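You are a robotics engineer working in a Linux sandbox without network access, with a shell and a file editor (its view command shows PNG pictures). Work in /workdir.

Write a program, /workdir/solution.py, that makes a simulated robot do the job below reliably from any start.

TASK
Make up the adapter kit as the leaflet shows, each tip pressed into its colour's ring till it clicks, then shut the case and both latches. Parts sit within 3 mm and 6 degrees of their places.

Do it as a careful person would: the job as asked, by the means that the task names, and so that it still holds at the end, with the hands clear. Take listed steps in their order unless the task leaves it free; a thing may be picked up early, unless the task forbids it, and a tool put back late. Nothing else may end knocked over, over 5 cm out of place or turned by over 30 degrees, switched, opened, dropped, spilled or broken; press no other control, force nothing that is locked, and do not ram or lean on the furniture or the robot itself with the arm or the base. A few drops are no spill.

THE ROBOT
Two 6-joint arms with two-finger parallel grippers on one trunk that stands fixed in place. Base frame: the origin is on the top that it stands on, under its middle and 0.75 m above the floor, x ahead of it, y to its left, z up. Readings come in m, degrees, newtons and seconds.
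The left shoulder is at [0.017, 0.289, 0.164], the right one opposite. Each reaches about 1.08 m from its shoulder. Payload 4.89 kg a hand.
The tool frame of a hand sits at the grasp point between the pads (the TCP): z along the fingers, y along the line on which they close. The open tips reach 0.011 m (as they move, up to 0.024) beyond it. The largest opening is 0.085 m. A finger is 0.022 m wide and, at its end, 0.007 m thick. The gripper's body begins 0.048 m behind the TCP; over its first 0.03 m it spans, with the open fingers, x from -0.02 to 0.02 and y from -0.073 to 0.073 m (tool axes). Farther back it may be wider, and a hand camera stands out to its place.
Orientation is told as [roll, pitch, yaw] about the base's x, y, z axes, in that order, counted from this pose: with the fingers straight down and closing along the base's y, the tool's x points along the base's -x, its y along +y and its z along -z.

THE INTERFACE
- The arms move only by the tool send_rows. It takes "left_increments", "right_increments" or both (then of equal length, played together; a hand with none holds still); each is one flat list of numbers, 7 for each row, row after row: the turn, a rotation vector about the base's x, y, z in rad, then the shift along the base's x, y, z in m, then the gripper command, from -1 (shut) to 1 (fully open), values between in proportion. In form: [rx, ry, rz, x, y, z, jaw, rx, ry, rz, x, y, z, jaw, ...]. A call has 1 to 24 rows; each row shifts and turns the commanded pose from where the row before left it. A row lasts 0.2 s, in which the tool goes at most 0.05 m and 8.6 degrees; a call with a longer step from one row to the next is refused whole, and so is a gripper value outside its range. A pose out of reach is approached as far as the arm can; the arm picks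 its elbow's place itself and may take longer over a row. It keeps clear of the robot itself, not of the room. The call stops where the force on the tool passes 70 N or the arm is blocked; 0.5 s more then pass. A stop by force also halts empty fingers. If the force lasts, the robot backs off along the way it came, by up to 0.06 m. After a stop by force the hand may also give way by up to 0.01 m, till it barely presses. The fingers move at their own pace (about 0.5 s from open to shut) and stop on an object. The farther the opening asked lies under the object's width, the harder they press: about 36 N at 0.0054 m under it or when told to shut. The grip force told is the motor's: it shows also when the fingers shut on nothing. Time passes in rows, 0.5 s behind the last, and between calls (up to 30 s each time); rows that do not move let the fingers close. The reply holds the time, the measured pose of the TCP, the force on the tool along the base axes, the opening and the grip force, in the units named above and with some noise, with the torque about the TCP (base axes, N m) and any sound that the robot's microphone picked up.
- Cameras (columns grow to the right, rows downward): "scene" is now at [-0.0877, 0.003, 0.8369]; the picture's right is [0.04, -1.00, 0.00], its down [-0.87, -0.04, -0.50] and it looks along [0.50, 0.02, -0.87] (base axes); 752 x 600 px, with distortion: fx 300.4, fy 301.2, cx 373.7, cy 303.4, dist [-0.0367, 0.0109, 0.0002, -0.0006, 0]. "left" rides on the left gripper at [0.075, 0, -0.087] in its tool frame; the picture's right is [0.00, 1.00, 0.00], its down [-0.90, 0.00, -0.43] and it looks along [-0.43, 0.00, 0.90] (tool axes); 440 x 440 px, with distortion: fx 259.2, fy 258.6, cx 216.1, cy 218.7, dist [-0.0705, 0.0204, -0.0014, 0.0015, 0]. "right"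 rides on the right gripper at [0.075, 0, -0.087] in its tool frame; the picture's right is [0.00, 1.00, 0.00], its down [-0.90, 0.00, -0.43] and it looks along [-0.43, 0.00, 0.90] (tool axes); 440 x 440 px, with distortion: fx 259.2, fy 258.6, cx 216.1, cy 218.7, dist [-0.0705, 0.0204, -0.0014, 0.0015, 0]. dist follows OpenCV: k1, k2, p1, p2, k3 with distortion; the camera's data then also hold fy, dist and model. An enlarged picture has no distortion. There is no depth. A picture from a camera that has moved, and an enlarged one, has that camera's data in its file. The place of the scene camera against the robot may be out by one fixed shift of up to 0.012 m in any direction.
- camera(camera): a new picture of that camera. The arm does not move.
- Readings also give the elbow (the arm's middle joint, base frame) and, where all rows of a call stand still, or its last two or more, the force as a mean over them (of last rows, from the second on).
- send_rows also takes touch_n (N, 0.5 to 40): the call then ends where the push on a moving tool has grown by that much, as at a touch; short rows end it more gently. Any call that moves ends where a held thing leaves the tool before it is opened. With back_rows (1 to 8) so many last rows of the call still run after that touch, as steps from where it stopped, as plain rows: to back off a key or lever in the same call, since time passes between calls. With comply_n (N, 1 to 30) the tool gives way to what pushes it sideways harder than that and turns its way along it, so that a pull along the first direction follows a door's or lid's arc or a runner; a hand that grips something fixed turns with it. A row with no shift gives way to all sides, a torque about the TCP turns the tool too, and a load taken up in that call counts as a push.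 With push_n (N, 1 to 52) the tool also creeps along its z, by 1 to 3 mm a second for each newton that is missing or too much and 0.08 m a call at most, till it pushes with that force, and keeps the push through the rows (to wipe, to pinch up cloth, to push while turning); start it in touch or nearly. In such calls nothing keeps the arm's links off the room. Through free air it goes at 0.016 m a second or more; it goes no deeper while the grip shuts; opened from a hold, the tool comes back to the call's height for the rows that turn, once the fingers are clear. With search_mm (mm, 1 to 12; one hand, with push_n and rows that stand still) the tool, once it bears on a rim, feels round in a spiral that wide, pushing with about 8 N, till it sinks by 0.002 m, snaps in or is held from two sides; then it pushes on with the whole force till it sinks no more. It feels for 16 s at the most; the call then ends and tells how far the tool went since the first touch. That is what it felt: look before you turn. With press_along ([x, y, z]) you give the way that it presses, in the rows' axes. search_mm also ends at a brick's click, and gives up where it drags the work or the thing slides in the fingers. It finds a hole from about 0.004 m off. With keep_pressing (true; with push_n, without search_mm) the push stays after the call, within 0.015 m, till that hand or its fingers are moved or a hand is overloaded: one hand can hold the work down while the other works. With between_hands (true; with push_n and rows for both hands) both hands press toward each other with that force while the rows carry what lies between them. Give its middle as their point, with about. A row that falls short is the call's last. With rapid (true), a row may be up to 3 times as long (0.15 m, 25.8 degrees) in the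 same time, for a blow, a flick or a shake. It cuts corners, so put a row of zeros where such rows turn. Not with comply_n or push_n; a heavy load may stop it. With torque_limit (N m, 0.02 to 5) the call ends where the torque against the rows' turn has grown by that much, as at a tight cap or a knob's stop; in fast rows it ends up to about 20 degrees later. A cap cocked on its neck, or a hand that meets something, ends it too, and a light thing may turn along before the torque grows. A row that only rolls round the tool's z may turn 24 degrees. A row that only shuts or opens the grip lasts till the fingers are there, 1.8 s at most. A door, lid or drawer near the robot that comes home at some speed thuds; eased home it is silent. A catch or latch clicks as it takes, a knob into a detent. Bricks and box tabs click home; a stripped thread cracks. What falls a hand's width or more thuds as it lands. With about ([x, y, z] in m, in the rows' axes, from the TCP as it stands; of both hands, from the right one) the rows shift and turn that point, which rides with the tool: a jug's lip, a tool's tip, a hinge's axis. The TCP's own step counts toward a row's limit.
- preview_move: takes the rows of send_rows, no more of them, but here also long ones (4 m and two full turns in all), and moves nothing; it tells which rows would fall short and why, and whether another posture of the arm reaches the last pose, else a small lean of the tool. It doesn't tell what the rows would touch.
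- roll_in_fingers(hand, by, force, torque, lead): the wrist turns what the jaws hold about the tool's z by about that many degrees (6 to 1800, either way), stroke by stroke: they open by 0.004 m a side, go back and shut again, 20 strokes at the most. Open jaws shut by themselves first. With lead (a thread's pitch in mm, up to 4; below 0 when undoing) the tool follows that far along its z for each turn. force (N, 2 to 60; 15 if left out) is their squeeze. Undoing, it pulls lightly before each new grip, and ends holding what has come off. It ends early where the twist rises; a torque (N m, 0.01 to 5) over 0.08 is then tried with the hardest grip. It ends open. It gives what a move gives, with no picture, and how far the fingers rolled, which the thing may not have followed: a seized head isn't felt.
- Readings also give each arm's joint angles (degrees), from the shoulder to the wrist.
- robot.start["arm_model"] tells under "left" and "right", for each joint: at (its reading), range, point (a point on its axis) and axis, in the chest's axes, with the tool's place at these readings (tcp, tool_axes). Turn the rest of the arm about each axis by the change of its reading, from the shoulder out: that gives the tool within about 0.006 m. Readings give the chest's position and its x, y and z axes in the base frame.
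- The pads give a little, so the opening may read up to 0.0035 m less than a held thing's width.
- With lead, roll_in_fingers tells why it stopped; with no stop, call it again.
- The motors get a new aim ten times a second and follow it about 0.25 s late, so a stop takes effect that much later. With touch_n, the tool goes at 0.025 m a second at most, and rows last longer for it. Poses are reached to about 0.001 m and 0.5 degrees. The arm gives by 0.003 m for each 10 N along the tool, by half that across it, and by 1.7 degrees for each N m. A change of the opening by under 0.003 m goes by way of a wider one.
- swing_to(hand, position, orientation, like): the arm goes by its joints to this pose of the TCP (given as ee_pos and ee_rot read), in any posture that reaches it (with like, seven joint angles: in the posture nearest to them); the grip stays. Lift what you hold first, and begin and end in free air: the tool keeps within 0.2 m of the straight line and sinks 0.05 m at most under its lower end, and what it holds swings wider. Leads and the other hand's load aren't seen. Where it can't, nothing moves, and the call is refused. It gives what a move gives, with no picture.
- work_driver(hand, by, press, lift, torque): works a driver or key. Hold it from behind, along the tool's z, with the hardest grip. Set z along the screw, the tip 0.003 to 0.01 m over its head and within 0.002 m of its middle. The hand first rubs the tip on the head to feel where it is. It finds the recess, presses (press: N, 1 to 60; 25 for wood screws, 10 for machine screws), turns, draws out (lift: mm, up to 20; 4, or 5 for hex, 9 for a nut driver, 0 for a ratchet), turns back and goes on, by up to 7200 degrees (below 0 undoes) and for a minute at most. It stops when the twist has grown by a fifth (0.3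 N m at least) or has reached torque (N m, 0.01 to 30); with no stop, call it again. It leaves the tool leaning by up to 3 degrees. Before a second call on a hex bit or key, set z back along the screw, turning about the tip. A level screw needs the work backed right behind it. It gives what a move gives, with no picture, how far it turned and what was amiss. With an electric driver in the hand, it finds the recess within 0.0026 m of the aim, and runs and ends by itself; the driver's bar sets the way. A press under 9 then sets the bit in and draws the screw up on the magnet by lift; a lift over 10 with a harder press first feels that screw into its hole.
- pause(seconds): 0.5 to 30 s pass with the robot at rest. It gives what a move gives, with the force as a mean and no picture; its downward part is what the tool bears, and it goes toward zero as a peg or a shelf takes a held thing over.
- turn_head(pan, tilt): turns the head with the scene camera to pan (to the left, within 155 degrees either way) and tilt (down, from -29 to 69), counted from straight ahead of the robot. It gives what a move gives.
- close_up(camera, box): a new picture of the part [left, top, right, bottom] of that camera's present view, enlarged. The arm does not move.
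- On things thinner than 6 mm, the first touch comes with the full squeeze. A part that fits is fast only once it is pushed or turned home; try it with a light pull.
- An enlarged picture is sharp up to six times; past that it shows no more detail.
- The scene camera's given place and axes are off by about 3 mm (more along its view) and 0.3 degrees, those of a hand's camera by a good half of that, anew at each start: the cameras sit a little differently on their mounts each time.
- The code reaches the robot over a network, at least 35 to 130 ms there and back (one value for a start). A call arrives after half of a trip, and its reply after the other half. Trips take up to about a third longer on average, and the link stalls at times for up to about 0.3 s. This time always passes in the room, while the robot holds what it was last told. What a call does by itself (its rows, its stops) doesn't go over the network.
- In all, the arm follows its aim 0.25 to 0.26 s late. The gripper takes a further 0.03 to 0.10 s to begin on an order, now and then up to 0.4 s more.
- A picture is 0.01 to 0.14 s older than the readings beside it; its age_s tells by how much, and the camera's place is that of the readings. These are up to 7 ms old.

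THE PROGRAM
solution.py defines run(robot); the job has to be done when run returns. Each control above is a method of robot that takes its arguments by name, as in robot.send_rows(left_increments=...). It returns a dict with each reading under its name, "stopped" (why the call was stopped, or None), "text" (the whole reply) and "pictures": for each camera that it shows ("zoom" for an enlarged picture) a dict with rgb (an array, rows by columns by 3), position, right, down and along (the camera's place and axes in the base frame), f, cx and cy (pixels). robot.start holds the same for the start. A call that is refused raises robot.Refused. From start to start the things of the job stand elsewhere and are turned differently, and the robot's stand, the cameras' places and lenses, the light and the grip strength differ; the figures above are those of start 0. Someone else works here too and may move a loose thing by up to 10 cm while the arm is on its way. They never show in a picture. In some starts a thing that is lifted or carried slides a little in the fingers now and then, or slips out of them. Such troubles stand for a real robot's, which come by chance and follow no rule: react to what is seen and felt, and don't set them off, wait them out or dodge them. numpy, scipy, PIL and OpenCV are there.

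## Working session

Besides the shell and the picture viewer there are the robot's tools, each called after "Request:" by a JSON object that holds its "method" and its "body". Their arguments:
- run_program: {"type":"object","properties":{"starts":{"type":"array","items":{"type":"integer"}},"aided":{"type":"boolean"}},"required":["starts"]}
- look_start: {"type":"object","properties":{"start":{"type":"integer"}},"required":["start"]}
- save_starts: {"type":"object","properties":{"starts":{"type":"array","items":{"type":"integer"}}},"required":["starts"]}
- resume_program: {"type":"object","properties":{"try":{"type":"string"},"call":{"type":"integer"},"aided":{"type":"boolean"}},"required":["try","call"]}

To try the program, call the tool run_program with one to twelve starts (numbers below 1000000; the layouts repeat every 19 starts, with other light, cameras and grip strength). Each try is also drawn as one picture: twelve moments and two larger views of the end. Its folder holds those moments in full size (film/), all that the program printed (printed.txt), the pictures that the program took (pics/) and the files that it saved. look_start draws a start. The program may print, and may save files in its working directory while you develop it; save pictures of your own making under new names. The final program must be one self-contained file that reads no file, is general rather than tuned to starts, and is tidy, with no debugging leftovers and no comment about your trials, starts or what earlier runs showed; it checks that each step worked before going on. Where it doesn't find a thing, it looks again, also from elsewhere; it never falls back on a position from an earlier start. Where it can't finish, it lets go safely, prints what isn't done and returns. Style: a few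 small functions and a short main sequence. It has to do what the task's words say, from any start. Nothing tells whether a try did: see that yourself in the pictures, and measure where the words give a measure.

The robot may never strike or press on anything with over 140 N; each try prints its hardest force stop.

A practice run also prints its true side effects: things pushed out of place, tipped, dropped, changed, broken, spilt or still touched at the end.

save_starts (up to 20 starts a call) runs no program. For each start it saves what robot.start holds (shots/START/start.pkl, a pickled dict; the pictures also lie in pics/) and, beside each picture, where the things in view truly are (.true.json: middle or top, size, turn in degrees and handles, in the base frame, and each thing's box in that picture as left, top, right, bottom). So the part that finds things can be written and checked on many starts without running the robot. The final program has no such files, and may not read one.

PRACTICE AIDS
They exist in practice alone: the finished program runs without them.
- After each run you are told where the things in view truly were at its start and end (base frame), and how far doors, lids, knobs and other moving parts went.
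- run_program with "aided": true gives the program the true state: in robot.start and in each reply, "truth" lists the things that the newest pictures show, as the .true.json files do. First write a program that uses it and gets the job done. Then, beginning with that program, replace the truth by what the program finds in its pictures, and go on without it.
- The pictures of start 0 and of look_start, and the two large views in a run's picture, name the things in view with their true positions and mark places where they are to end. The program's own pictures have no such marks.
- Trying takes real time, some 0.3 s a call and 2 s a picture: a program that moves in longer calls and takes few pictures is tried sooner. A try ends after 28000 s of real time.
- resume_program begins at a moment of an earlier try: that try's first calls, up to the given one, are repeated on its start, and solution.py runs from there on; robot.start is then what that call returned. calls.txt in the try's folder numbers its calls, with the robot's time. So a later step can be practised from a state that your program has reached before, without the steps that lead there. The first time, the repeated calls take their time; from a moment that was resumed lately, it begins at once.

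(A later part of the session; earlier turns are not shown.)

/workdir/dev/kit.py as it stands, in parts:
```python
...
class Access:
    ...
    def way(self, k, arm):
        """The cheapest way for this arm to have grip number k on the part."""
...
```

Request:
{"method": "run_program", "body": {"starts": [9,5,7,12,13,15,16,0,1,4,11], "aided": true}}

```text
start 9: the program ran to its end; ended at 1255 s after 479 calls; force stops 0; side effects: none; picture: runs/031_start9/film.png
truly, at the start (base frame, m): kit case middle [0.275, 0.067, 0.011], turned 165.0 degrees; white power brick middle [0.425, 0.309, 0.019], turned -88.0 degrees; tied white lead middle [0.356, 0.304, 0.016], turned -91.0 degrees; black car plug middle [0.27, 0.336, 0.016], turned 93.0 degrees; slant pin mains head middle [0.451, -0.211, 0.028], turned -69.0 degrees; round pin mains head middle [0.383, -0.178, 0.041], turned -90.0 degrees; flat pin mains head middle [0.307, -0.409, 0.018], turned 131.0 degrees; three pin mains head middle [0.395, -0.391, 0.021], turned -154.0 degrees; white barrel tip middle [0.454, -0.375, 0.006], turned 179.0 degrees; yellow barrel tip middle [0.43, -0.443, 0.017], turned -159.0 degrees; orange barrel tip middle [0.425, -0.106, 0.017], turned 118.0 degrees; red barrel tip middle [0.465, -0.054, 0.017], turned 119.0 degrees; purple barrel tip middle [0.21, -0.22, 0.017], turned -146.0 degrees; blue barrel tip middle [0.201, -0.19, 0.017], turned -77.0 degrees; teal barrel tip middle [0.205, -0.27, 0.017], turned -123.0 degrees; green barrel tip middle [0.395, -0.11, 0.006], turned 176.0 degrees
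truly, at the end (base frame, m): kit case middle [0.247, 0.071, 0.011], turned 166.0 degrees; white power brick middle [0.301, 0.001, 0.023], turned 166.0 degrees; black car plug middle [0.153, 0.104, 0.02], turned 166.0 degrees; slant pin mains head middle [0.212, 0.09, 0.027], turned 166.0 degrees; round pin mains head middle [0.358, 0.053, 0.033], turned 166.0 degrees; white barrel tip middle [0.375, 0.103, 0.027], turned 85.0 degrees; orange barrel tip middle [0.325, 0.115, 0.026], turned 109.0 degrees; red barrel tip middle [0.3, 0.121, 0.026], turned 109.0 degrees; pink barrel tip middle [0.274, 0.127, 0.026], turned -92.0 degrees; purple barrel tip middle [0.249, 0.134, 0.026], turned -156.0 degrees; blue barrel tip middle [0.224, 0.14, 0.026], turned -162.0 degrees; teal barrel tip middle [0.199, 0.146, 0.026], turned 164.0 degrees; green barrel tip middle [0.173, 0.152, 0.026], turned 117.0 degrees; black barrel tip middle [0.294, -0.12, 0.017], turned 180.0 degrees
the fingers did not get hold of the UK
there is no way to get at: black
there is no way to get at: black
there is no way to get at: black
there is no way to get at: black
real 2294 cpu 943 calls 479 troubles 1

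start 5: the program ran to its end; ended at 813 s after 417 calls; force stops 0; side effects: none; picture: runs/031_start5/film.png
truly, at the start (base frame, m): kit case middle [0.354, 0.07, 0.011], turned -87.0 degrees; white power brick middle [0.35, 0.314, 0.019], turned 63.0 degrees; tied white lead middle [0.206, 0.434, 0.012], turned -85.0 degrees; black car plug middle [0.271, 0.347, 0.016], turned -92.0 degrees; slant pin mains head middle [0.311, -0.175, 0.035], turned -27.0 degrees; flat pin mains head middle [0.368, -0.338, 0.034], turned 52.0 degrees; white barrel tip middle [0.254, -0.123, 0.006], turned -73.0 degrees; yellow barrel tip middle [0.454, -0.179, 0.017], turned -166.0 degrees; orange barrel tip middle [0.215, -0.189, 0.017], turned -173.0 degrees; red barrel tip middle [0.202, -0.148, 0.017], turned -151.0 degrees; pink barrel tip middle [0.449, -0.337, 0.017], turned -7.0 degrees; purple barrel tip middle [0.345, -0.418, 0.017], turned 28.0 degrees; blue barrel tip middle [0.225, -0.116, 0.017], turned -157.0 degrees; green barrel tip middle [0.446, -0.47, 0.017], turned -42.0 degrees; black barrel tip middle [0.353, -0.122, 0.017], turned 153.0 degrees; kit case lid middle [0.52, 0.078, 0.109], turned to 108.0 degrees (shut 0.0, open 108.0)
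truly, at the end (base frame, m): kit case middle [0.354, 0.069, 0.011], turned -87.0 degrees; flat pin mains head middle [0.344, 0.079, 0.026], turned 93.0 degrees; yellow barrel tip middle [0.288, 0.157, 0.026], turned -78.0 degrees; red barrel tip middle [0.29, 0.105, 0.026], turned 90.0 degrees; pink barrel tip middle [0.292, 0.079, 0.026], turned -4.0 degrees; purple barrel tip middle [0.293, 0.053, 0.026], turned 144.0 degrees; blue barrel tip middle [0.295, 0.027, 0.026], turned 160.0 degrees
truly, parts that move: kit case lid turns from 0 (shut) to 108 (open) degrees: 108 at the start, -0 to 108 on the way, -0 at the end; left orange latch turns from 0 (shut) to 80 (open) degrees: 80 at the start, 0.2 to 80 on the way, 0.2 at the end; right orange latch turns from 0 (shut) to 80 (open) degrees: 80 at the start, 0.2 to 80 on the way, 0.2 at the end
real 1052 cpu 108 calls 417 troubles 0

start 7: the program ran to its end; ended at 1093 s after 531 calls; force stops 0; side effects: none; picture: runs/031_start7/film.png
truly, at the start (base frame, m): kit case middle [0.355, 0.05, 0.011], turned -90.0 degrees; white power brick middle [0.383, 0.342, 0.019], turned -84.0 degrees; tied white lead middle [0.315, 0.332, 0.016], turned -87.0 degrees; black car plug middle [0.463, 0.384, 0.012], turned -93.0 degrees; slant pin mains head middle [0.471, -0.345, 0.017], turned -97.0 degrees; round pin mains head middle [0.429, -0.28, 0.041], turned 138.0 degrees; flat pin mains head middle [0.205, -0.38, 0.018], turned 49.0 degrees; three pin mains head middle [0.358, -0.313, 0.037], turned 13.0 degrees; white barrel tip middle [0.216, -0.059, 0.006], turned 96.0 degrees; yellow barrel tip middle [0.273, -0.417, 0.017], turned -9.0 degrees; orange barrel tip middle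 [0.424, -0.399, 0.017], turned -71.0 degrees; red barrel tip middle [0.352, -0.372, 0.017], turned 38.0 degrees; pink barrel tip middle [0.454, -0.149, 0.006], turned 88.0 degrees; purple barrel tip middle [0.392, -0.383, 0.017], turned -141.0 degrees; blue barrel tip middle [0.454, -0.197, 0.017], turned 163.0 degrees; teal barrel tip middle [0.196, -0.272, 0.006], turned 90.0 degrees
truly, at the end (base frame, m): kit case middle [0.353, 0.05, 0.011], turned -90.0 degrees; white power brick middle [0.408, 0.117, 0.023], turned 90.0 degrees; black car plug middle [0.344, -0.05, 0.02], turned -90.0 degrees; slant pin mains head middle [0.344, 0.011, 0.027], turned -90.0 degrees; flat pin mains head middle [0.343, 0.06, 0.026], turned 90.0 degrees; pink barrel tip middle [0.291, 0.062, 0.026], turned -124.0 degrees; purple barrel tip middle [0.291, 0.037, 0.026], turned 26.0 degrees; blue barrel tip middle [0.291, 0.01, 0.026], turned 160.0 degrees; teal barrel tip middle [0.291, -0.016, 0.026], turned -82.0 degrees; green barrel tip middle [0.292, -0.042, 0.026], turned 168.0 degrees; black barrel tip middle [0.292, -0.068, 0.026], turned 87.0 degrees
real 1328 cpu 173 calls 531 troubles 0

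start 12: the program ran to its end; ended at 988 s after 474 calls; force stops 0; side effects: none; picture: runs/031_start12/film.png
truly, at the start (base frame, m): kit case middle [0.309, 0.117, 0.011], turned -91.0 degrees; white power brick middle [0.329, 0.402, 0.019], turned -82.0 degrees; tied white lead middle [0.261, 0.39, 0.016], turned -85.0 degrees; black car plug middle [0.18, 0.366, 0.016], turned 103.0 degrees; slant pin mains head middle [0.237, -0.063, 0.019], turned -2.0 degrees; round pin mains head middle [0.408, -0.229, 0.033], turned -133.0 degrees; flat pin mains head middle [0.202, -0.161, 0.034], turned -118.0 degrees; three pin mains head middle [0.265, -0.341, 0.029], turned 51.0 degrees; white barrel tip middle [0.397, -0.396, 0.006], turned 21.0 degrees; yellow barrel tip middle [0.304, -0.071, 0.017], turned -105.0 degrees; orange barrel tip middle [0.178, 0.148, 0.017], turned 78.0 degrees; pink barrel tip middle [0.389, -0.331, 0.017], turned 77.0 degrees; purple barrel tip middle [0.156, -0.141, 0.017], turned -31.0 degrees; blue barrel tip middle [0.154, -0.195, 0.017], turned -12.0 degrees; teal barrel tip middle [0.157, -0.261, 0.017], turned 127.0 degrees; green barrel tip middle [0.355, -0.326, 0.017], turned 73.0 degrees
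truly, at the end (base frame, m): kit case middle [0.309, 0.117, 0.011], turned -91.0 degrees; slant pin mains head middle [0.297, 0.079, 0.027], turned -92.0 degrees; round pin mains head middle [0.301, 0.228, 0.033], turned 89.0 degrees; flat pin mains head middle [0.299, 0.128, 0.026], turned -92.0 degrees; three pin mains head middle [0.3, 0.178, 0.029], turned -91.0 degrees; white barrel tip middle [0.25, 0.236, 0.026], turned -5.0 degrees; yellow barrel tip middle [0.249, 0.21, 0.026], turned -106.0 degrees; red barrel tip middle [0.248, 0.158, 0.026], turned -17.0 degrees; pink barrel tip middle [0.247, 0.132, 0.026], turned 123.0 degrees; purple barrel tip middle [0.247, 0.106, 0.026], turned 52.0 degrees; blue barrel tip middle [0.246, 0.08, 0.027], turned -95.0 degrees; green barrel tip middle [0.245, 0.028, 0.026], turned -115.0 degrees
real 1247 cpu 181 calls 474 troubles 0

start 13: the program ran to its end; ended at 869 s after 435 calls; force stops 0; side effects: none; picture: runs/031_start13/film.png
truly, at the start (base frame, m): kit case middle [0.284, 0.104, 0.011], turned -87.0 degrees; white power brick middle [0.333, 0.376, 0.019], turned -86.0 degrees; tied white lead middle [0.218, 0.405, 0.016], turned 65.0 degrees; black car plug middle [0.419, 0.306, 0.012], turned 60.0 degrees; slant pin mains head middle [0.326, -0.297, 0.035], turned -149.0 degrees; round pin mains head middle [0.406, -0.102, 0.033], turned 31.0 degrees; flat pin mains head middle [0.248, -0.231, 0.034], turned -107.0 degrees; three pin mains head middle [0.271, -0.122, 0.037], turned -175.0 degrees; yellow barrel tip middle [0.152, -0.201, 0.017], turned -131.0 degrees; orange barrel tip middle [0.253, -0.387, 0.017], turned -23.0 degrees; red barrel tip middle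 [0.403, -0.247, 0.017], turned 87.0 degrees; pink barrel tip middle [0.203, -0.372, 0.017], turned -117.0 degrees; purple barrel tip middle [0.409, -0.324, 0.017], turned 178.0 degrees; blue barrel tip middle [0.153, -0.082, 0.017], turned -161.0 degrees; teal barrel tip middle [0.355, -0.384, 0.017], turned 18.0 degrees; green barrel tip middle [0.412, -0.157, 0.017], turned 42.0 degrees
truly, at the end (base frame, m): kit case middle [0.284, 0.103, 0.011], turned -87.0 degrees; black car plug middle [0.28, 0.003, 0.02], turned -86.0 degrees; slant pin mains head middle [0.276, 0.064, 0.027], turned -87.0 degrees; round pin mains head middle [0.269, 0.214, 0.033], turned -87.0 degrees; flat pin mains head middle [0.274, 0.114, 0.026], turned -87.0 degrees; three pin mains head middle [0.271, 0.164, 0.029], turned -87.0 degrees; red barrel tip middle [0.22, 0.139, 0.026], turned -3.0 degrees; pink barrel tip middle [0.222, 0.113, 0.026], turned 8.0 degrees; purple barrel tip middle [0.223, 0.087, 0.026], turned -91.0 degrees; blue barrel tip middle [0.225, 0.061, 0.026], turned -74.0 degrees; teal barrel tip middle [0.226, 0.035, 0.026], turned 125.0 degrees; green barrel tip middle [0.228, 0.009, 0.026], turned 113.0 degrees; black barrel tip middle [0.229, -0.017, 0.026], turned 89.0 degrees
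real 1106 cpu 107 calls 435 troubles 0

start 15: the program ran to its end; ended at 849 s after 423 calls; force stops 0; side effects: none; picture: runs/031_start15/film.png
truly, at the start (base frame, m): kit case middle [0.305, 0.1, 0.011], turned -90.0 degrees; white power brick middle [0.355, 0.402, 0.019], turned -104.0 degrees; tied white lead middle [0.272, 0.398, 0.016], turned 76.0 degrees; black car plug middle [0.232, 0.441, 0.016], turned -102.0 degrees; slant pin mains head middle [0.164, -0.046, 0.019], turned -16.0 degrees; round pin mains head middle [0.247, -0.222, 0.041], turned -106.0 degrees; flat pin mains head middle [0.324, -0.119, 0.034], turned -162.0 degrees; three pin mains head middle [0.251, -0.37, 0.021], turned 31.0 degrees; white barrel tip middle [0.205, -0.162, 0.023], turned -90.0 degrees; yellow barrel tip middle [0.385, -0.074, 0.017], turned 170.0 degrees; orange barrel tip middle [0.158, -0.196, 0.017], turned -18.0 degrees; red barrel tip middle [0.152, -0.141, 0.017], turned 65.0 degrees; pink barrel tip middle [0.155, 0.045, 0.017], turned -144.0 degrees; teal barrel tip middle [0.24, -0.066, 0.017], turned -97.0 degrees; green barrel tip middle [0.355, -0.349, 0.017], turned -41.0 degrees; black barrel tip middle [0.41, -0.196, 0.006], turned 86.0 degrees
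truly, at the end (base frame, m): kit case middle [0.306, 0.099, 0.011], turned -90.0 degrees; white power brick middle [0.361, 0.167, 0.023], turned 90.0 degrees; slant pin mains head middle [0.296, 0.06, 0.027], turned -90.0 degrees; flat pin mains head middle [0.296, 0.109, 0.026], turned 90.0 degrees; three pin mains head middle [0.296, 0.159, 0.029], turned -90.0 degrees; yellow barrel tip middle [0.244, 0.189, 0.026], turned -116.0 degrees; red barrel tip middle [0.244, 0.137, 0.026], turned 158.0 degrees; pink barrel tip middle [0.244, 0.111, 0.026], turned -134.0 degrees; purple barrel tip middle [0.244, 0.085, 0.026], turned 146.0 degrees; blue barrel tip middle [0.245, 0.059, 0.026], turned 31.0 degrees; teal barrel tip middle [0.245, 0.033, 0.026], turned -99.0 degrees; black barrel tip middle [0.245, -0.019, 0.026], turned -175.0 degrees
the UK has moved
real 1073 cpu 115 calls 423 troubles 1

start 16: the program ran to its end; ended at 984 s after 486 calls; force stops 0; side effects: none; picture: runs/031_start16/film.png
truly, at the start (base frame, m): kit case middle [0.305, 0.1, 0.011], turned -90.0 degrees; white power brick middle [0.423, 0.433, 0.015], turned -92.0 degrees; tied white lead middle [0.266, 0.386, 0.016], turned -95.0 degrees; black car plug middle [0.207, 0.398, 0.016], turned -90.0 degrees; slant pin mains head middle [0.408, -0.193, 0.019], turned -88.0 degrees; round pin mains head middle [0.297, -0.296, 0.041], turned -93.0 degrees; three pin mains head middle [0.266, -0.13, 0.037], turned -80.0 degrees; white barrel tip middle [0.151, -0.257, 0.006], turned -83.0 degrees; yellow barrel tip middle [0.323, -0.406, 0.017], turned -106.0 degrees; orange barrel tip middle [0.409, -0.123, 0.017], turned -163.0 degrees; red barrel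 tip middle [0.156, -0.188, 0.017], turned 17.0 degrees; pink barrel tip middle [0.22, -0.068, 0.006], turned -4.0 degrees; purple barrel tip middle [0.375, -0.339, 0.017], turned -170.0 degrees; blue barrel tip middle [0.35, -0.074, 0.017], turned 140.0 degrees; green barrel tip middle [0.306, -0.358, 0.017], turned -77.0 degrees; black barrel tip middle [0.188, -0.067, 0.017], turned -62.0 degrees
truly, at the end (base frame, m): kit case middle [0.305, 0.094, 0.011], turned -90.0 degrees; slant pin mains head middle [0.296, 0.056, 0.027], turned -90.0 degrees; flat pin mains head middle [0.295, 0.106, 0.026], turned 90.0 degrees; orange barrel tip middle [0.243, 0.159, 0.026], turned -43.0 degrees; red barrel tip middle [0.243, 0.133, 0.026], turned 161.0 degrees; pink barrel tip middle [0.243, 0.107, 0.026], turned -49.0 degrees; purple barrel tip middle [0.243, 0.081, 0.026], turned -64.0 degrees; blue barrel tip middle [0.243, 0.055, 0.026], turned 140.0 degrees
the fingers did not get hold of the car plug
real 1297 cpu 167 calls 486 troubles 1

start 0: the program ran to its end; ended at 1551 s after 704 calls; force stops 0; side effects: none; picture: runs/031_start0/film.png
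truly, at the start (base frame, m): kit case middle [0.31, 0.126, 0.011], turned -92.0 degrees; white power brick middle [0.346, 0.375, 0.019], turned -89.0 degrees; tied white lead middle [0.277, 0.371, 0.016], turned -92.0 degrees; slant pin mains head middle [0.161, 0.124, 0.019], turned 11.0 degrees; flat pin mains head middle [0.198, -0.065, 0.025], turned -91.0 degrees; three pin mains head middle [0.351, -0.313, 0.037], turned 65.0 degrees; white barrel tip middle [0.381, -0.402, 0.006], turned 62.0 degrees; yellow barrel tip middle [0.154, 0.025, 0.017], turned -30.0 degrees; red barrel tip middle [0.398, -0.195, 0.017], turned -25.0 degrees; pink barrel tip middle [0.158, -0.177, 0.017], turned -16.0 degrees; purple barrel tip middle [0.26, -0.2, 0.023], turned -90.0 degrees; blue barrel tip middle [0.398, -0.074, 0.017], turned -140.0 degrees; teal barrel tip middle [0.306, -0.325, 0.017], turned 171.0 degrees; green barrel tip middle [0.409, -0.333, 0.017], turned -110.0 degrees; black barrel tip middle [0.149, 0.056, 0.006], turned 99.0 degrees; kit case lid middle [0.476, 0.121, 0.109], turned to 108.0 degrees (shut 0.0, open 108.0)
truly, at the end (base frame, m): kit case middle [0.31, 0.125, 0.011], turned -91.0 degrees; black car plug middle [0.298, 0.026, 0.02], turned -92.0 degrees; teal barrel tip middle [0.247, 0.062, 0.026], turned -12.0 degrees; green barrel tip middle [0.246, 0.036, 0.026], turned -86.0 degrees; black barrel tip middle [0.246, 0.01, 0.026], turned 49.0 degrees
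truly, parts that move: kit case lid turns from 0 (shut) to 108 (open) degrees: 108 at the start, 108 to 108 on the way, 108 at the end; right orange latch turns from 0 (shut) to 80 (open) degrees: 80 at the start, 80 to 80 on the way, 80 at the end; left orange latch turns from 0 (shut) to 80 (open) degrees: 80 at the start, 80 to 80 on the way, 80 at the end; long box lid turns from 0 (shut) to 170 (open) degrees: -0 at the start, -0 to -0 on the way, -0 at the end; small flat box lid turns from 0 (shut) to 170 (open) degrees: -0 at the start, -0 to -0 on the way, -0 at the end; flat adapter box lid turns from 0 (shut) to 170 (open) degrees: -0 at the start, -0 to -0 on the way, -0 at the end
the lead has slipped out of the fingers
the EU has slipped out of the fingers
the US has slipped out of the fingers
the AU has slipped out of the fingers
the car plug has slipped out of the fingers
the yellow has slipped out of the fingers
the white has slipped out of the fingers
the fingers did not get hold of the white
the fingers did not get hold of the white
the fingers did not get hold of the white
the fingers did not get hold of the white
the black has slipped out of the fingers
real 2001 cpu 422 calls 704 troubles 20

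start 1: the program ran to its end; ended at 1665 s after 821 calls; force stops 0; side effects: none; picture: runs/031_start1/film.png
truly, at the start (base frame, m): kit case middle [0.307, 0.122, 0.011], turned -87.0 degrees; white power brick middle [0.349, 0.355, 0.019], turned -102.0 degrees; tied white lead middle [0.277, 0.371, 0.016], turned -92.0 degrees; slant pin mains head middle [0.405, -0.146, 0.025], turned 90.0 degrees; round pin mains head middle [0.314, -0.099, 0.041], turned -30.0 degrees; flat pin mains head middle [0.341, -0.364, 0.018], turned 118.0 degrees; three pin mains head middle [0.31, -0.246, 0.037], turned 113.0 degrees; white barrel tip middle [0.171, -0.074, 0.006], turned -68.0 degrees; yellow barrel tip middle [0.281, -0.331, 0.017], turned -90.0 degrees; orange barrel tip middle [0.409, -0.199, 0.017], turned -98.0 degrees; red barrel tip middle [0.401, -0.242, 0.017], turned -56.0 degrees; pink barrel tip middle [0.407, -0.353, 0.017], turned 134.0 degrees; purple barrel tip middle [0.156, -0.236, 0.006], turned -88.0 degrees; blue barrel tip middle [0.153, 0.128, 0.017], turned -7.0 degrees; teal barrel tip middle [0.399, -0.103, 0.017], turned 11.0 degrees; green barrel tip middle [0.159, -0.12, 0.017], turned 126.0 degrees
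truly, at the end (base frame, m): kit case middle [0.298, 0.005, 0.02], turned -67.0 degrees; white power brick middle [0.322, 0.09, 0.027], turned 114.0 degrees; slant pin mains head middle [0.304, -0.033, 0.038], turned -67.0 degrees; white barrel tip middle [0.171, -0.074, 0.006], turned -68.0 degrees; yellow barrel tip middle [0.285, -0.348, 0.006], turned -9.0 degrees; purple barrel tip middle [0.156, -0.236, 0.006], turned -88.0 degrees; blue barrel tip middle [0.152, 0.128, 0.017], turned -4.0 degrees; teal barrel tip middle [0.404, -0.118, 0.006], turned 24.0 degrees; green barrel tip middle [0.159, -0.12, 0.017], turned 126.0 degrees; black barrel tip middle [0.207, -0.386, 0.017], turned -173.0 degrees
the lead has slipped out of the fingers
the brick has slipped out of the fingers
the UK has slipped out of the fingers
the EU has shifted in the fingers
the EU has moved
the AU has slipped out of the fingers
the case has moved
the case is not to be seen
the case is not to be seen
the case is not to be seen
the case is not to be seen
the case is not to be seen
the case is not to be seen
the case is not to be seen
the case is not to be seen
the lid does not shut
Not done: yellow, white, black, green, teal, blue, purple, lid, first latch, second latch
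real 2293 cpu 409 calls 821 troubles 28

start 4: the program ran to its end; ended at 1179 s after 554 calls; force stops 0; side effects: none; picture: runs/031_start4/film.png
truly, at the start (base frame, m): kit case middle [0.355, 0.05, 0.011], turned -90.0 degrees; white power brick middle [0.396, 0.325, 0.019], turned -89.0 degrees; tied white lead middle [0.479, 0.278, 0.012], turned -89.0 degrees; black car plug middle [0.199, 0.407, 0.012], turned 109.0 degrees; slant pin mains head middle [0.324, -0.311, 0.035], turned 83.0 degrees; round pin mains head middle [0.38, -0.108, 0.029], turned 96.0 degrees; flat pin mains head middle [0.202, -0.181, 0.025], turned -178.0 degrees; three pin mains head middle [0.401, -0.393, 0.028], turned 139.0 degrees; white barrel tip middle [0.211, -0.101, 0.006], turned -71.0 degrees; orange barrel tip middle [0.46, -0.192, 0.017], turned 65.0 degrees; red barrel tip middle [0.455, -0.155, 0.017], turned 178.0 degrees; pink barrel tip middle [0.459, -0.356, 0.017], turned 24.0 degrees; purple barrel tip middle [0.308, -0.116, 0.006], turned 0.0 degrees; blue barrel tip middle [0.256, -0.406, 0.017], turned -140.0 degrees; teal barrel tip middle [0.295, -0.44, 0.017], turned -39.0 degrees; green barrel tip middle [0.207, 0.121, 0.017], turned 89.0 degrees
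truly, at the end (base frame, m): kit case middle [0.355, 0.051, 0.011], turned -90.0 degrees; white power brick middle [0.41, 0.119, 0.023], turned 90.0 degrees; tied white lead middle [0.41, -0.018, 0.02], turned -90.0 degrees; slant pin mains head middle [0.345, 0.012, 0.027], turned -90.0 degrees; round pin mains head middle [0.345, 0.162, 0.033], turned 90.0 degrees; flat pin mains head middle [0.345, 0.062, 0.026], turned -90.0 degrees; three pin mains head middle [0.346, 0.112, 0.029], turned -90.0 degrees; orange barrel tip middle [0.294, 0.116, 0.026], turned -173.0 degrees; red barrel tip middle [0.294, 0.09, 0.026], turned 87.0 degrees; pink barrel tip middle [0.294, 0.064, 0.026], turned -130.0 degrees; purple barrel tip middle [0.294, 0.038, 0.026], turned 61.0 degrees; blue barrel tip middle [0.294, 0.012, 0.026], turned -170.0 degrees; teal barrel tip middle [0.294, -0.014, 0.026], turned -68.0 degrees; black barrel tip middle [0.293, -0.065, 0.026], turned 9.0 degrees
the UK has slipped out of the fingers
the EU has slipped out of the fingers
the US has slipped out of the fingers
the AU has slipped out of the fingers
the car plug has slipped out of the fingers
the white has slipped out of the fingers
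real 1535 cpu 235 calls 554 troubles 12

start 11: the program ran to its end; ended at 1943 s after 845 calls; force stops 3, the hardest at 94 N; side effects: none; picture: runs/031_start11/film.png
truly, at the start (base frame, m): kit case middle [0.323, 0.059, 0.011], turned -96.0 degrees; white power brick middle [0.39, 0.334, 0.019], turned -106.0 degrees; tied white lead middle [0.323, 0.35, 0.016], turned -109.0 degrees; black car plug middle [0.245, 0.333, 0.016], turned 171.0 degrees; slant pin mains head middle [0.327, -0.268, 0.035], turned -111.0 degrees; round pin mains head middle [0.416, -0.181, 0.041], turned -139.0 degrees; flat pin mains head middle [0.377, -0.331, 0.034], turned -175.0 degrees; three pin mains head middle [0.244, -0.261, 0.037], turned -142.0 degrees; white barrel tip middle [0.215, -0.211, 0.006], turned 174.0 degrees; yellow barrel tip middle [0.444, -0.389, 0.017], turned 28.0 degrees; orange barrel tip middle [0.295, -0.119, 0.017], turned 78.0 degrees; red barrel tip middle [0.26, -0.383, 0.017], turned -87.0 degrees; pink barrel tip middle [0.225, -0.122, 0.017], turned 165.0 degrees; purple barrel tip middle [0.354, -0.402, 0.017], turned -46.0 degrees; blue barrel tip middle [0.451, -0.327, 0.006], turned 73.0 degrees; green barrel tip middle [0.347, -0.11, 0.006], turned 7.0 degrees
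truly, at the end (base frame, m): kit case middle [0.37, 0.049, 0.011], turned -86.0 degrees; white power brick middle [0.419, 0.122, 0.023], turned 94.0 degrees; slant pin mains head middle [0.327, -0.268, 0.035], turned -111.0 degrees; round pin mains head middle [0.348, 0.059, 0.025], turned -87.0 degrees; white barrel tip middle [0.215, -0.211, 0.006], turned 174.0 degrees; yellow barrel tip middle [0.447, -0.392, 0.006], turned 51.0 degrees; purple barrel tip middle [0.354, -0.402, 0.017], turned -46.0 degrees; blue barrel tip middle [0.451, -0.327, 0.006], turned 73.0 degrees; teal barrel tip middle [0.199, -0.347, 0.006], turned -97.0 degrees; green barrel tip middle [0.388, -0.196, 0.022], turned 0.0 degrees; black barrel tip middle [0.374, -0.146, 0.022], turned -163.0 degrees
the lead has slipped out of the fingers
the brick has slipped out of the fingers
the UK has shifted in the fingers
the EU has slipped out of the fingers
there is no way to get at: EU
there is no way to get at: EU
there is no way to get at: EU
there is no way to get at: EU
the US has slipped out of the fingers
the US does not go in
the US does not go in
the US does not go in
the US does not go in
the car plug has slipped out of the fingers
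the pink has slipped out of the fingers
the red has slipped out of the fingers
the orange has slipped out of the fingers
the case is not to be seen
the orange has moved
the left arm was stopped on its way
the left arm was stopped on its way
the left arm was stopped on its way
the left arm was stopped on its way
the black has slipped out of the fingers
the fingers did not get hold of the black
the fingers did not get hold of the black
the fingers did not get hold of the black
the fingers did not get hold of the black
real 2496 cpu 483 calls 845 troubles 35
```

```bash
cd /workdir/dev
cd /workdir/runs; ls -la 031_*/tape.pkl | awk '{print $5,$9}'; grep -v "recognise\|    rate\|  choose\| choose" 031_start1/log.txt | sed -n '/DROP lead/,$p' | cut -c1-175 | head -150
```

```text
72843343 031_start0/tape.pkl
122644941 031_start1/tape.pkl
94124907 031_start11/tape.pkl
35676414 031_start12/tape.pkl
31786551 031_start13/tape.pkl
33719185 031_start15/tape.pkl
37958220 031_start16/tape.pkl
54017869 031_start4/tape.pkl
31725269 031_start5/tape.pkl
39540483 031_start7/tape.pkl
37478636 031_start9/tape.pkl
 121  301 DROP lead [369.6 138.3 87.5 y-88 t0]
 123  305 carry (right,lead,[43.565, 17.299, 107.413, 124.712, 90.0, -49.208]) TROUBLE the lead has slipped out of the fingers
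 123  305 seat_part (_,right,lead,_) TROUBLE the lead has slipped out of the fingers
 130  310 look_over (_) -> None 4s
 134  323     found lead 0.46 truth-belief [0.4, 0.4, 2.6] tilt 7/2 yaw -90.0/91
 134  323 inspect (_,lead,[363.6 206.2 15.0 y90 t0]) -> (0.461,lead,[361.6 205.6 23.4 y91 t2],..) 
 134  323 survey (_,(lead,brick)) -> None 3s
 134  323 find_again (_,(lead,brick)) -> None 7s
 134  323 next_move (_,(lead,brick)) -> (lead,Plan(left 0.6+0.9+1.5 p0 w33 o47),True) 
 136  329     fit shows lead [0.2, -1.2, -0.0] [0.0, -0.0, -0.2] [0.41] truth-belief [0.4, 0.4, 2.6] tilt 7/2 yaw -90.0/91
 138  333     play l 11 {'touch_n': 3} True miss [0.3, -0.5, 0.1] F [0.5, -0.5, -0.8] open 0.0471
 138  333 lower (left,[361.8 204.9 47.7 y91 t178],3) -> 0.0 
 140  336 take (_,lead,Plan(left 0.6+0.9+1.5 p0 w33 o47)) -> None 
 141  337 carry (left,lead,[33.724, 6.262, 121.475, 127.737, 90.0, -53.504]) -> None 
 142  337     fit line_up case [-0.7, 0.8, -0.0] [0.0, -0.0, -0.2] [0.72] truth-belief [-0.4, 0.2] yaw -87.0/-87.2
 142  337     hand lead [-0.6, 0.1, 1.3] truth-belief [0.7, -0.0, 0.9] tilt 5/2 yaw -87.0/93
 142  337 in_hand (left,lead,_) -> None 
 144  342     send_rows {'touch_n': 6} stopped: stopped in row 16 (left hand): the force on the tool changed by as much as was asked []
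 144  342     play l 16 {'touch_n': 6} False miss [0.3, -0.1, 3.7] F [1.2, 0.7, -1.2] open 0.034
 144  342 lower (left,[365.6 56.5 43.4 y93 t177],6) -> 0.001 
 144  342 press_in (left,lead,[365.6 56.5 43.4 y93 t177]) -> _ 
 147  345     fit shows lead [0.2, 0.1, 0.7] [-0.1, 0.1, -0.2] [0.47] truth-belief [0.8, -0.2, -0.2] tilt 0/0 yaw -87.0/93
 147  345 seat_part (_,left,lead,_) -> None 
 147  345 next_move (_,(brick)) -> (brick,Plan(left 0.4+0.7+2.0 p0 w46 o60),True) 
 149  351     fit shows brick [0.2, 1.0, 0.0] [0.0, -0.0, -0.1] [0.56] truth-belief [0.1, 0.8, -0.1] tilt 0/0 yaw -102.0/78
 151  355     play l 11 {'touch_n': 3} True miss [-1.3, 0.9, -1.6] F [-0.6, 0.7, -0.4] open 0.0601
 151  355 lower (left,[348.9 354.2 38.7 y-102 t180],3) -> -0.002 
 153  358 take (_,brick,Plan(left 0.4+0.7+2.0 p0 w46 o60)) -> None 
 153  358 DROP brick [337.9 286.1 113.2 y10 t0]
 156  366 carry (left,brick,[16.421, -8.02, 135.755, 127.735, 90.0, -70.806]) TROUBLE the brick has slipped out of the fingers
 156  366 seat_part (_,left,brick,_) TROUBLE the brick has slipped out of the fingers
 163  370 look_over (_) -> None 3s
 169  390     found brick 0.58 truth-belief [0.3, 0.3, -0.1] tilt 0/0 yaw 177.0/-3
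 169  390 inspect (_,brick,[310.5 324.3 17.0 y175 t0]) -> (0.576,brick,[310.7 323.7 19.1 y-3 t0],..) 10s
 169  390 survey (_,(brick)) -> None 11s
 169  390 find_again (_,(brick)) -> None 15s
 169  390 next_move (_,(brick)) -> (brick,Plan(left 0.4+0.8+2.0 p0 w46 o60),True) 
 171  398     fit shows brick [-0.4, 0.2, 0.0] [0.0, 0.0, 0.2] [0.46] truth-belief [0.3, 0.3, -0.1] tilt 0/0 yaw 177.0/-3
 173  401     play l 11 {'touch_n': 3} True miss [-0.9, 0.3, 1.3] F [-0.3, 1.1, -0.3] open 0.0602
 173  401 lower (left,[310.7 323.7 38.7 y177 t180],3) -> 0.001 
 175  404 take (_,brick,Plan(left 0.4+0.8+2.0 p0 w46 o60)) -> None 
 176  407 carry (left,brick,[16.421, -8.02, 135.755, 127.735, 90.0, -70.806]) -> None 
 177  407     fit line_up case [-0.4, 0.5, 0.0] [0.0, 0.0, -0.2] [0.79] truth-belief [-0.4, 0.2] yaw -87.0/-87.2
 177  407     hand brick [0.0, 0.0, 0.0] truth-belief [0.2, -0.4, -0.4] tilt 0/0 yaw 93.0/-87
 177  407 in_hand (left,brick,_) -> None 
 179  411     send_rows {'touch_n': 6} stopped: stopped in row 11 (left hand): the force on the tool changed by as much as was asked []
 179  411     play l 16 {'touch_n': 6} False miss [1.0, 0.5, 12.7] F [-0.5, 0.1, -1.7] open 0.0462
 179  411 lower (left,[358.5 193.1 44.4 y93 t180],6) -> 0.01 
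 180  417     send_rows {'push_n': 10, 'search_mm': 3, 'press_along': [0, 0, -1]} stopped: stopped in row 1 (left hand): it sank and bears again, or is held from two sides []
 180  417     play l 1 {'push_n': 10, 'search_mm': 3, 'press_along': [0, 0, -1]} False miss [-2.8, 0.9, -9.4] F [0.4, -0.4, -2.5] open 0.0462
 180  417 press_in (left,brick,[358.5 193.1 44.4 y93 t180]) -> _ 
 183  419     fit shows brick [-1.8, 0.2, 0.6] [2.1, -0.3, -0.2] [0.49] truth-belief [-1.5, 0.7, -0.3] tilt 0/0 yaw 93.0/-87
 183  419 seat_part (_,left,brick,_) -> None 
 183  419 pack (_,(lead,brick)) -> None 24s
 183  419 next_move (_,(UK,EU)) -> (UK,Plan(left 1.1+0.7+1.6 p0 w34 o48),True) 
 186  427     fit shows UK [0.4, 0.2, 0.0] [-0.0, 0.0, 0.0] [0.7] truth-belief [0.1, 0.1, 0.0] tilt 0/0 yaw 113.0/113
 188  431     play l 11 {'touch_n': 3} True miss [-0.3, -0.7, 0.3] F [-0.1, -0.4, 0.3] open 0.0484
 188  431 lower (left,[309.9 -246.1 52.3 y-67 t180],3) -> 0.0 
 190  434 take (_,UK,Plan(left 1.1+0.7+1.6 p0 w34 o48)) -> None 
 190  434 DROP UK [342.8 90.8 109.5 y-35 t0]
 193  442 carry (left,UK,[21.797, -15.514, 140.907, 125.392, 90.0, -65.43]) TROUBLE the UK has slipped out of the fingers
 193  442 seat_part (_,left,UK,_) TROUBLE the UK has slipped out of the fingers
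 200  445 look_over (_) -> None 3s
 206  464 inspect (_,UK,[364.5 398.0 19.0 y0 t0]) -> None 4s
 212  490     found UK 0.62 truth-belief [0.7, 0.1, 0.6] tilt 22/22 yaw -2.0/-2
 212  490 inspect (_,UK,[328.1 63.6 19.0 y30 t0]) -> (0.621,UK,[327.4 59.7 35.4 y-2 t22],..) 34s
 212  490 survey (_,(UK,EU)) -> None 39s
 212  490 find_again (_,(UK,EU)) -> None 42s
 212  490 next_move (_,(UK,EU)) -> (UK,Plan(left 1.1+0.8+1.6 p0 w34 o48),True) 
 214  515     fit shows UK [0.3, -0.2, 0.0] [0.0, 0.0, 0.2] [0.64] truth-belief [0.7, 0.1, 0.6] tilt 22/22 yaw -2.0/-2
 216  519     play l 11 {'touch_n': 3} True miss [0.3, -1.2, 0.9] F [-0.6, -0.3, 0.1] open 0.0488
 216  519 lower (left,[317.5 60.2 59.5 y178 t158],3) -> 0.001 
 218  522 take (_,UK,Plan(left 1.1+0.8+1.6 p0 w34 o48)) -> None 
 219  525 carry (left,UK,[21.797, -15.514, 140.907, 125.392, 90.0, -65.43]) -> None 
 220  525     fit line_up case [-2.5, 0.5, 0.0] [0.0, 0.0, 0.0] [0.74] truth-belief [-2.4, 1.2] yaw -87.0/-87.2
 224  529     fit measure_case case [0.1, -0.2, -0.0] [-0.0, -0.0, 0.0] [0.55, 0.75] truth-belief [0.0, 0.2] yaw -87.0/-87.1
 224  529 measure_case (_) -> None 
 225  532 carry (left,UK,[21.797, -15.514, 140.907, 125.392, 90.0, -65.43]) -> None 
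 226  532     hand UK [0.0, 0.0, 0.0] truth-belief [0.0, -0.9, 0.6] tilt 1/0 yaw -87.0/-87
 226  532 in_hand (left,UK,_) -> None 
 228  536     send_rows {'touch_n': 6} stopped: stopped in row 9 (left hand): the force on the tool changed by as much as was asked []
 228  536     play l 16 {'touch_n': 6} False miss [0.4, 0.1, 13.0] F [0.0, 1.5, -1.1] open 0.034
 228  536 lower (left,[291.7 182.2 45.3 y93 t180],6) -> 0.01 
 229  550     play l 1 {'push_n': 10, 'search_mm': 3, 'press_along': [0, 0, -1]} True miss [-8.4, 3.8, -10.0] F [1.8, -4.0, 0.1] open 0.034
 229  550 press_in (left,UK,[291.7 182.2 45.3 y93 t180]) -> _ 
 232  553     fit shows UK [0.0, 0.0, -0.4] [-0.4, -0.0, 0.0] [0.1] truth-belief [-7.7, 2.2, -0.2] tilt 0/0 yaw -86.0/-87
 236  557     fit measure_case case [-0.0, -0.1, 0.0] [-0.0, -0.0, -0.0] [0.71, 0.77] truth-belief [-0.0, 0.2] yaw -86.0/-85.9
 236  557 measure_case (_) -> None 
 247  621     found UK 0.53 truth-belief [0.5, -1.1, -0.3] tilt 0/0 yaw -86.0/-86
 247  621 inspect (_,UK,[283.5 184.6 18.4 y-86 t0]) -> (0.533,UK,[283.5 186.1 18.5 y-86 t0],..) 73s
 247  621 seat_part (_,left,UK,_) -> None 74s
 247  621 next_move (_,(EU)) -> (EU,Plan(left 1.1+0.6+1.6 p0 w34 o48),True) 
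 249  651     fit shows EU [-0.2, 0.4, 0.0] [-0.0, -0.0, -0.1] [0.72] truth-belief [0.2, 0.3, 0.8] tilt 0/0 yaw -30.0/150
 251  655     play l 11 {'touch_n': 3} True miss [0.3, -1.2, -0.6] F [-0.3, -0.2, 0.0] open 0.0476
 251  655 lower (left,[313.8 -99.3 52.3 y150 t180],3) -> -0.001 
 253  658 take (_,EU,Plan(left 1.1+0.6+1.6 p0 w34 o48)) -> None 
 254  661 carry (left,EU,[12.428, -25.224, 146.241, 121.017, 90.0, -73.532]) -> None 
 255  661     fit line_up case [-0.1, -0.0, 0.0] [-0.0, 0.0, -0.2] [0.64] truth-belief [0.0, 0.3] yaw -86.0/-86.0
 255  661     hand EU [0.0, 0.0, 0.0] truth-belief [0.0, 0.5, 0.5] tilt 0/0 yaw -86.0/-86
 255  661 in_hand (left,EU,_) -> None 
 256  662 DROP EU [280.0 234.3 33.4 y-86 t0]
 257  664     send_rows {'touch_n': 6} stopped: stopped in row 7 (left hand): the force on the tool changed by as much as was asked []
 257  664     play l 16 {'touch_n': 6} False miss [1.0, 0.3, 17.7] F [0.8, -0.2, 0.2] open 0.0136
 258  665 lower (left,[280.1 233.5 44.3 y94 t180],6) -> 0.015 
 259  671     send_rows {'push_n': 10, 'search_mm': 3, 'press_along': [0, 0, -1]} stopped: stopped in row 1 (left hand): it sank and bears again, or is held from two sides []
 259  671     play l 1 {'push_n': 10, 'search_mm': 3, 'press_along': [0, 0, -1]} False miss [-2.7, 0.9, -0.1] F [0.2, 0.6, 1.0] open 0.0136
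 259  671 press_in (left,EU,[280.1 233.5 44.3 y94 t180]) -> _ 
 261  673 carry (left,EU,[12.428, -25.224, 146.241, 121.017, 90.0, -73.532]) -> None 
 262  673     fit line_up case [-1.0, 0.3, 0.0] [0.0, 0.0, 0.4] [0.71] truth-belief [-1.0, 1.3] yaw -86.0/-86.0
 266  678     fit measure_case case [0.0, 0.0, 0.0] [0.0, 0.0, -0.0] [0.67, 0.71] truth-belief [0.1, 0.4] yaw -86.0/-85.5
 266  678 measure_case (_) -> None 
 267  683 carry (left,EU,[12.428, -25.224, 146.241, 121.017, 90.0, -73.532]) -> None 
 268  683 in_hand (left,EU,_) TROUBLE the EU has shifted in the fingers
 268  683 seat_part (_,left,EU,_) TROUBLE the EU has shifted in the fingers
 269  685 carry (left,EU,[50.55, 18.287, 104.671, 122.958, 90.0, 20.604]) -> None 
 271  688     send_rows {'touch_n': 2.5} stopped: stopped in row 6 (left hand): the force on the tool changed by as much as was asked []
 271  688     play l 13 {'touch_n': 2.5} False miss [0.6, 1.8, 17.7] F [-0.6, -0.5, 0.7] open 0.0136
 271  688 lower (left,[314.5 -99.7 52.1 y150 t180],2.5) -> 0.015 
 280  715     found EU 0.63 truth-belief [-0.4, 0.4, 0.8] tilt 0/0 yaw -30.0/150
 280  715 inspect (_,EU,[314.4 -97.6 40.9 y-30 t0]) -> (0.632,EU,[314.4 -97.4 26.2 y150 t0],..) 24s
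 280  715 set_down (_,left,EU,_) -> None 24s
 280  715 next_move (_,(EU)) -> (EU,Plan(left 1.1+0.6+1.6 p0 w34 o48),True) 
 282  733     fit shows EU [0.6, -0.5, -0.0] [-0.0, -0.0, 0.8] [0.02] truth-belief [-63.4, -62.6, 0.8] tilt 0/0 yaw -38.0/150
 289  753 inspect (_,EU,[314.4 -97.4 26.2 y150 t0]) -> None 11s
 289  753 take (_,EU,Plan(left 1.1+0.6+1.6 p0 w34 o48)) TROUBLE the EU has moved
 296  763 look_over (_) -> None 4s
 300  776     found EU 0.8 truth-belief [-0.0, 0.0, 0.8] tilt 0/0 yaw -38.0/-37
 300  776 inspect (_,EU,[254.3 -159.9 19.0 y60 t0]) -> (0.797,EU,[251.0 -160.0 26.2 y-37 t0],..) 4s
 300  776 survey (_,(EU)) -> None 4s
 300  776 find_again (_,(EU)) -> None 8s
 300  776 next_move (_,(EU)) -> (EU,Plan(left 1.1+0.6+1.6 p0 w34 o48),True) 
 303  788     fit shows EU [-0.7, 0.4, 0.0] [-0.0, -0.0, -0.0] [0.72] truth-belief [-0.0, 0.0, 0.8] tilt 0/0 yaw -38.0/-37
 305  792     play l 11 {'touch_n': 3} True miss [-1.5, -0.1, 0.0] F [-0.4, 0.1, -0.2] open 0.0482
 305  792 lower (left,[251.0 -160.0 52.3 y143 t180],3) -> 0.0 
 307  795 take (_,EU,Plan(left 1.1+0.6+1.6 p0 w34 o48)) -> None 
 308  798 carry (left,EU,[12.356, -25.67, 146.445, 120.775, 90.0, -73.172]) -> None 
 309  798     fit line_up case [-0.5, -0.2, 0.0] [-0.0, 0.0, -0.3] [0.63] truth-belief [0.0, 0.4] yaw -86.0/-85.5
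 309  798     hand EU [0.0, 0.0, 0.0] truth-belief [0.2, 0.4, 0.3] tilt 0/0 yaw -85.0/-85
 309  798 in_hand (left,EU,_) -> None 
 311  803     send_rows {'touch_n': 6} stopped: stopped in row 16 (left hand): the force on the tool changed by as much as was asked []
 311  803     play l 16 {'touch_n': 6} False miss [0.1, -0.2, 2.8] F [-0.1, 0.3, 0.7] open 0.0341
 311  803 lower (left,[278.1 236.2 44.8 y94 t180],6) -> -0.0 
 311  803 press_in (left,EU,[278.1 236.2 44.8 y94 t180]) -> _ 
 314  806     fit shows EU [-0.2, 0.5, -0.2] [-0.3, -0.1, 0.1] [0.73] truth-belief [-0.2, 1.0, 0.6] tilt 0/0 yaw -86.0/-86
 314  806 seat_part (_,left,EU,_) -> None 
 314  806 pack (_,(UK,EU)) -> None 163s
 314  806 next_move (_,(US,AU)) -> (US,Plan(left 1.1+1.0+1.6 p0 w34 o48),True) 
 317  815     fit shows US [0.0, 0.5, 0.0] [-0.0, -0.0, -0.1] [0.76] truth-belief [0.3, 0.3, -0.0] tilt 0/0 yaw 118.0/-62
 319  820     play l 11 {'touch_n': 3} True miss [1.0, 1.2, 0.8] F [0.5, -0.5, 1.1] open 0.0475
 319  820 lower (left,[340.7 -364.3 36.3 y118 t180],3) -> 0.001 
```

```bash
cd /workdir/dev; ls; ls src tails; wc -l src/*.py; cat build.sh; ls /workdir/runs | tail -30
```

```text
ba.py
ba2.py
ba3.py
build.sh
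cal.pkl
cal7.npy
calls.py
common.py
diag.py
ed.py
evalcal.py
evalflow.py
evalhand.py
evalhand2.py
evalplan.py
evalrec.py
gethand.py
getworld.py
kit.py
lens.py
lib0.py
mcdrop.py
mem.py
misses.py
misses2.py
misses3.py
misses4.py
mkcal.py
mkworlds.py
mock.py
near.py
ov.py
ovt.py
rec.pkl
replay.py
sheet.py
sheet2.py
src
src_0830
src_1300
t1.py
tails
top.py
tune.py
src:
10_geometry.py
20_kit.py
30_vision.py
32_fit.py
34_find.py
36_survey.py
40_motion.py
50_world.py
60_plan.py
70_steps.py

tails:
calm.py
collect.py
dbg.py
drop.py
extra.py
full.py
probe.py
selfcol.py
selfcol2.py
survey.py
t.py
touch.py
  232 src/10_geometry.py
  132 src/20_kit.py
   82 src/30_vision.py
   85 src/32_fit.py
  248 src/34_find.py
  106 src/36_survey.py
  167 src/40_motion.py
  218 src/50_world.py
  214 src/60_plan.py
  283 src/70_steps.py
 1767 total
#!/bin/bash
cd /workdir; cat dev/src/*.py > dev/kit.py; cp dev/kit.py solution.py
for t in "$@"; do cat dev/tails/$t.py >> solution.py; done
python3 -m py_compile solution.py
027_start6
027_start7
027_start8
027_start9
028_start11
028_start12
028_start13
028_start14
028_start15
028_start16
028_start17
028_start18
028_start2
028_start5
028_start7
028_start9
029_start17
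030_start9
031_start0
031_start1
031_start11
031_start12
031_start13
031_start15
031_start16
031_start4
031_start5
031_start7
031_start9
off
```

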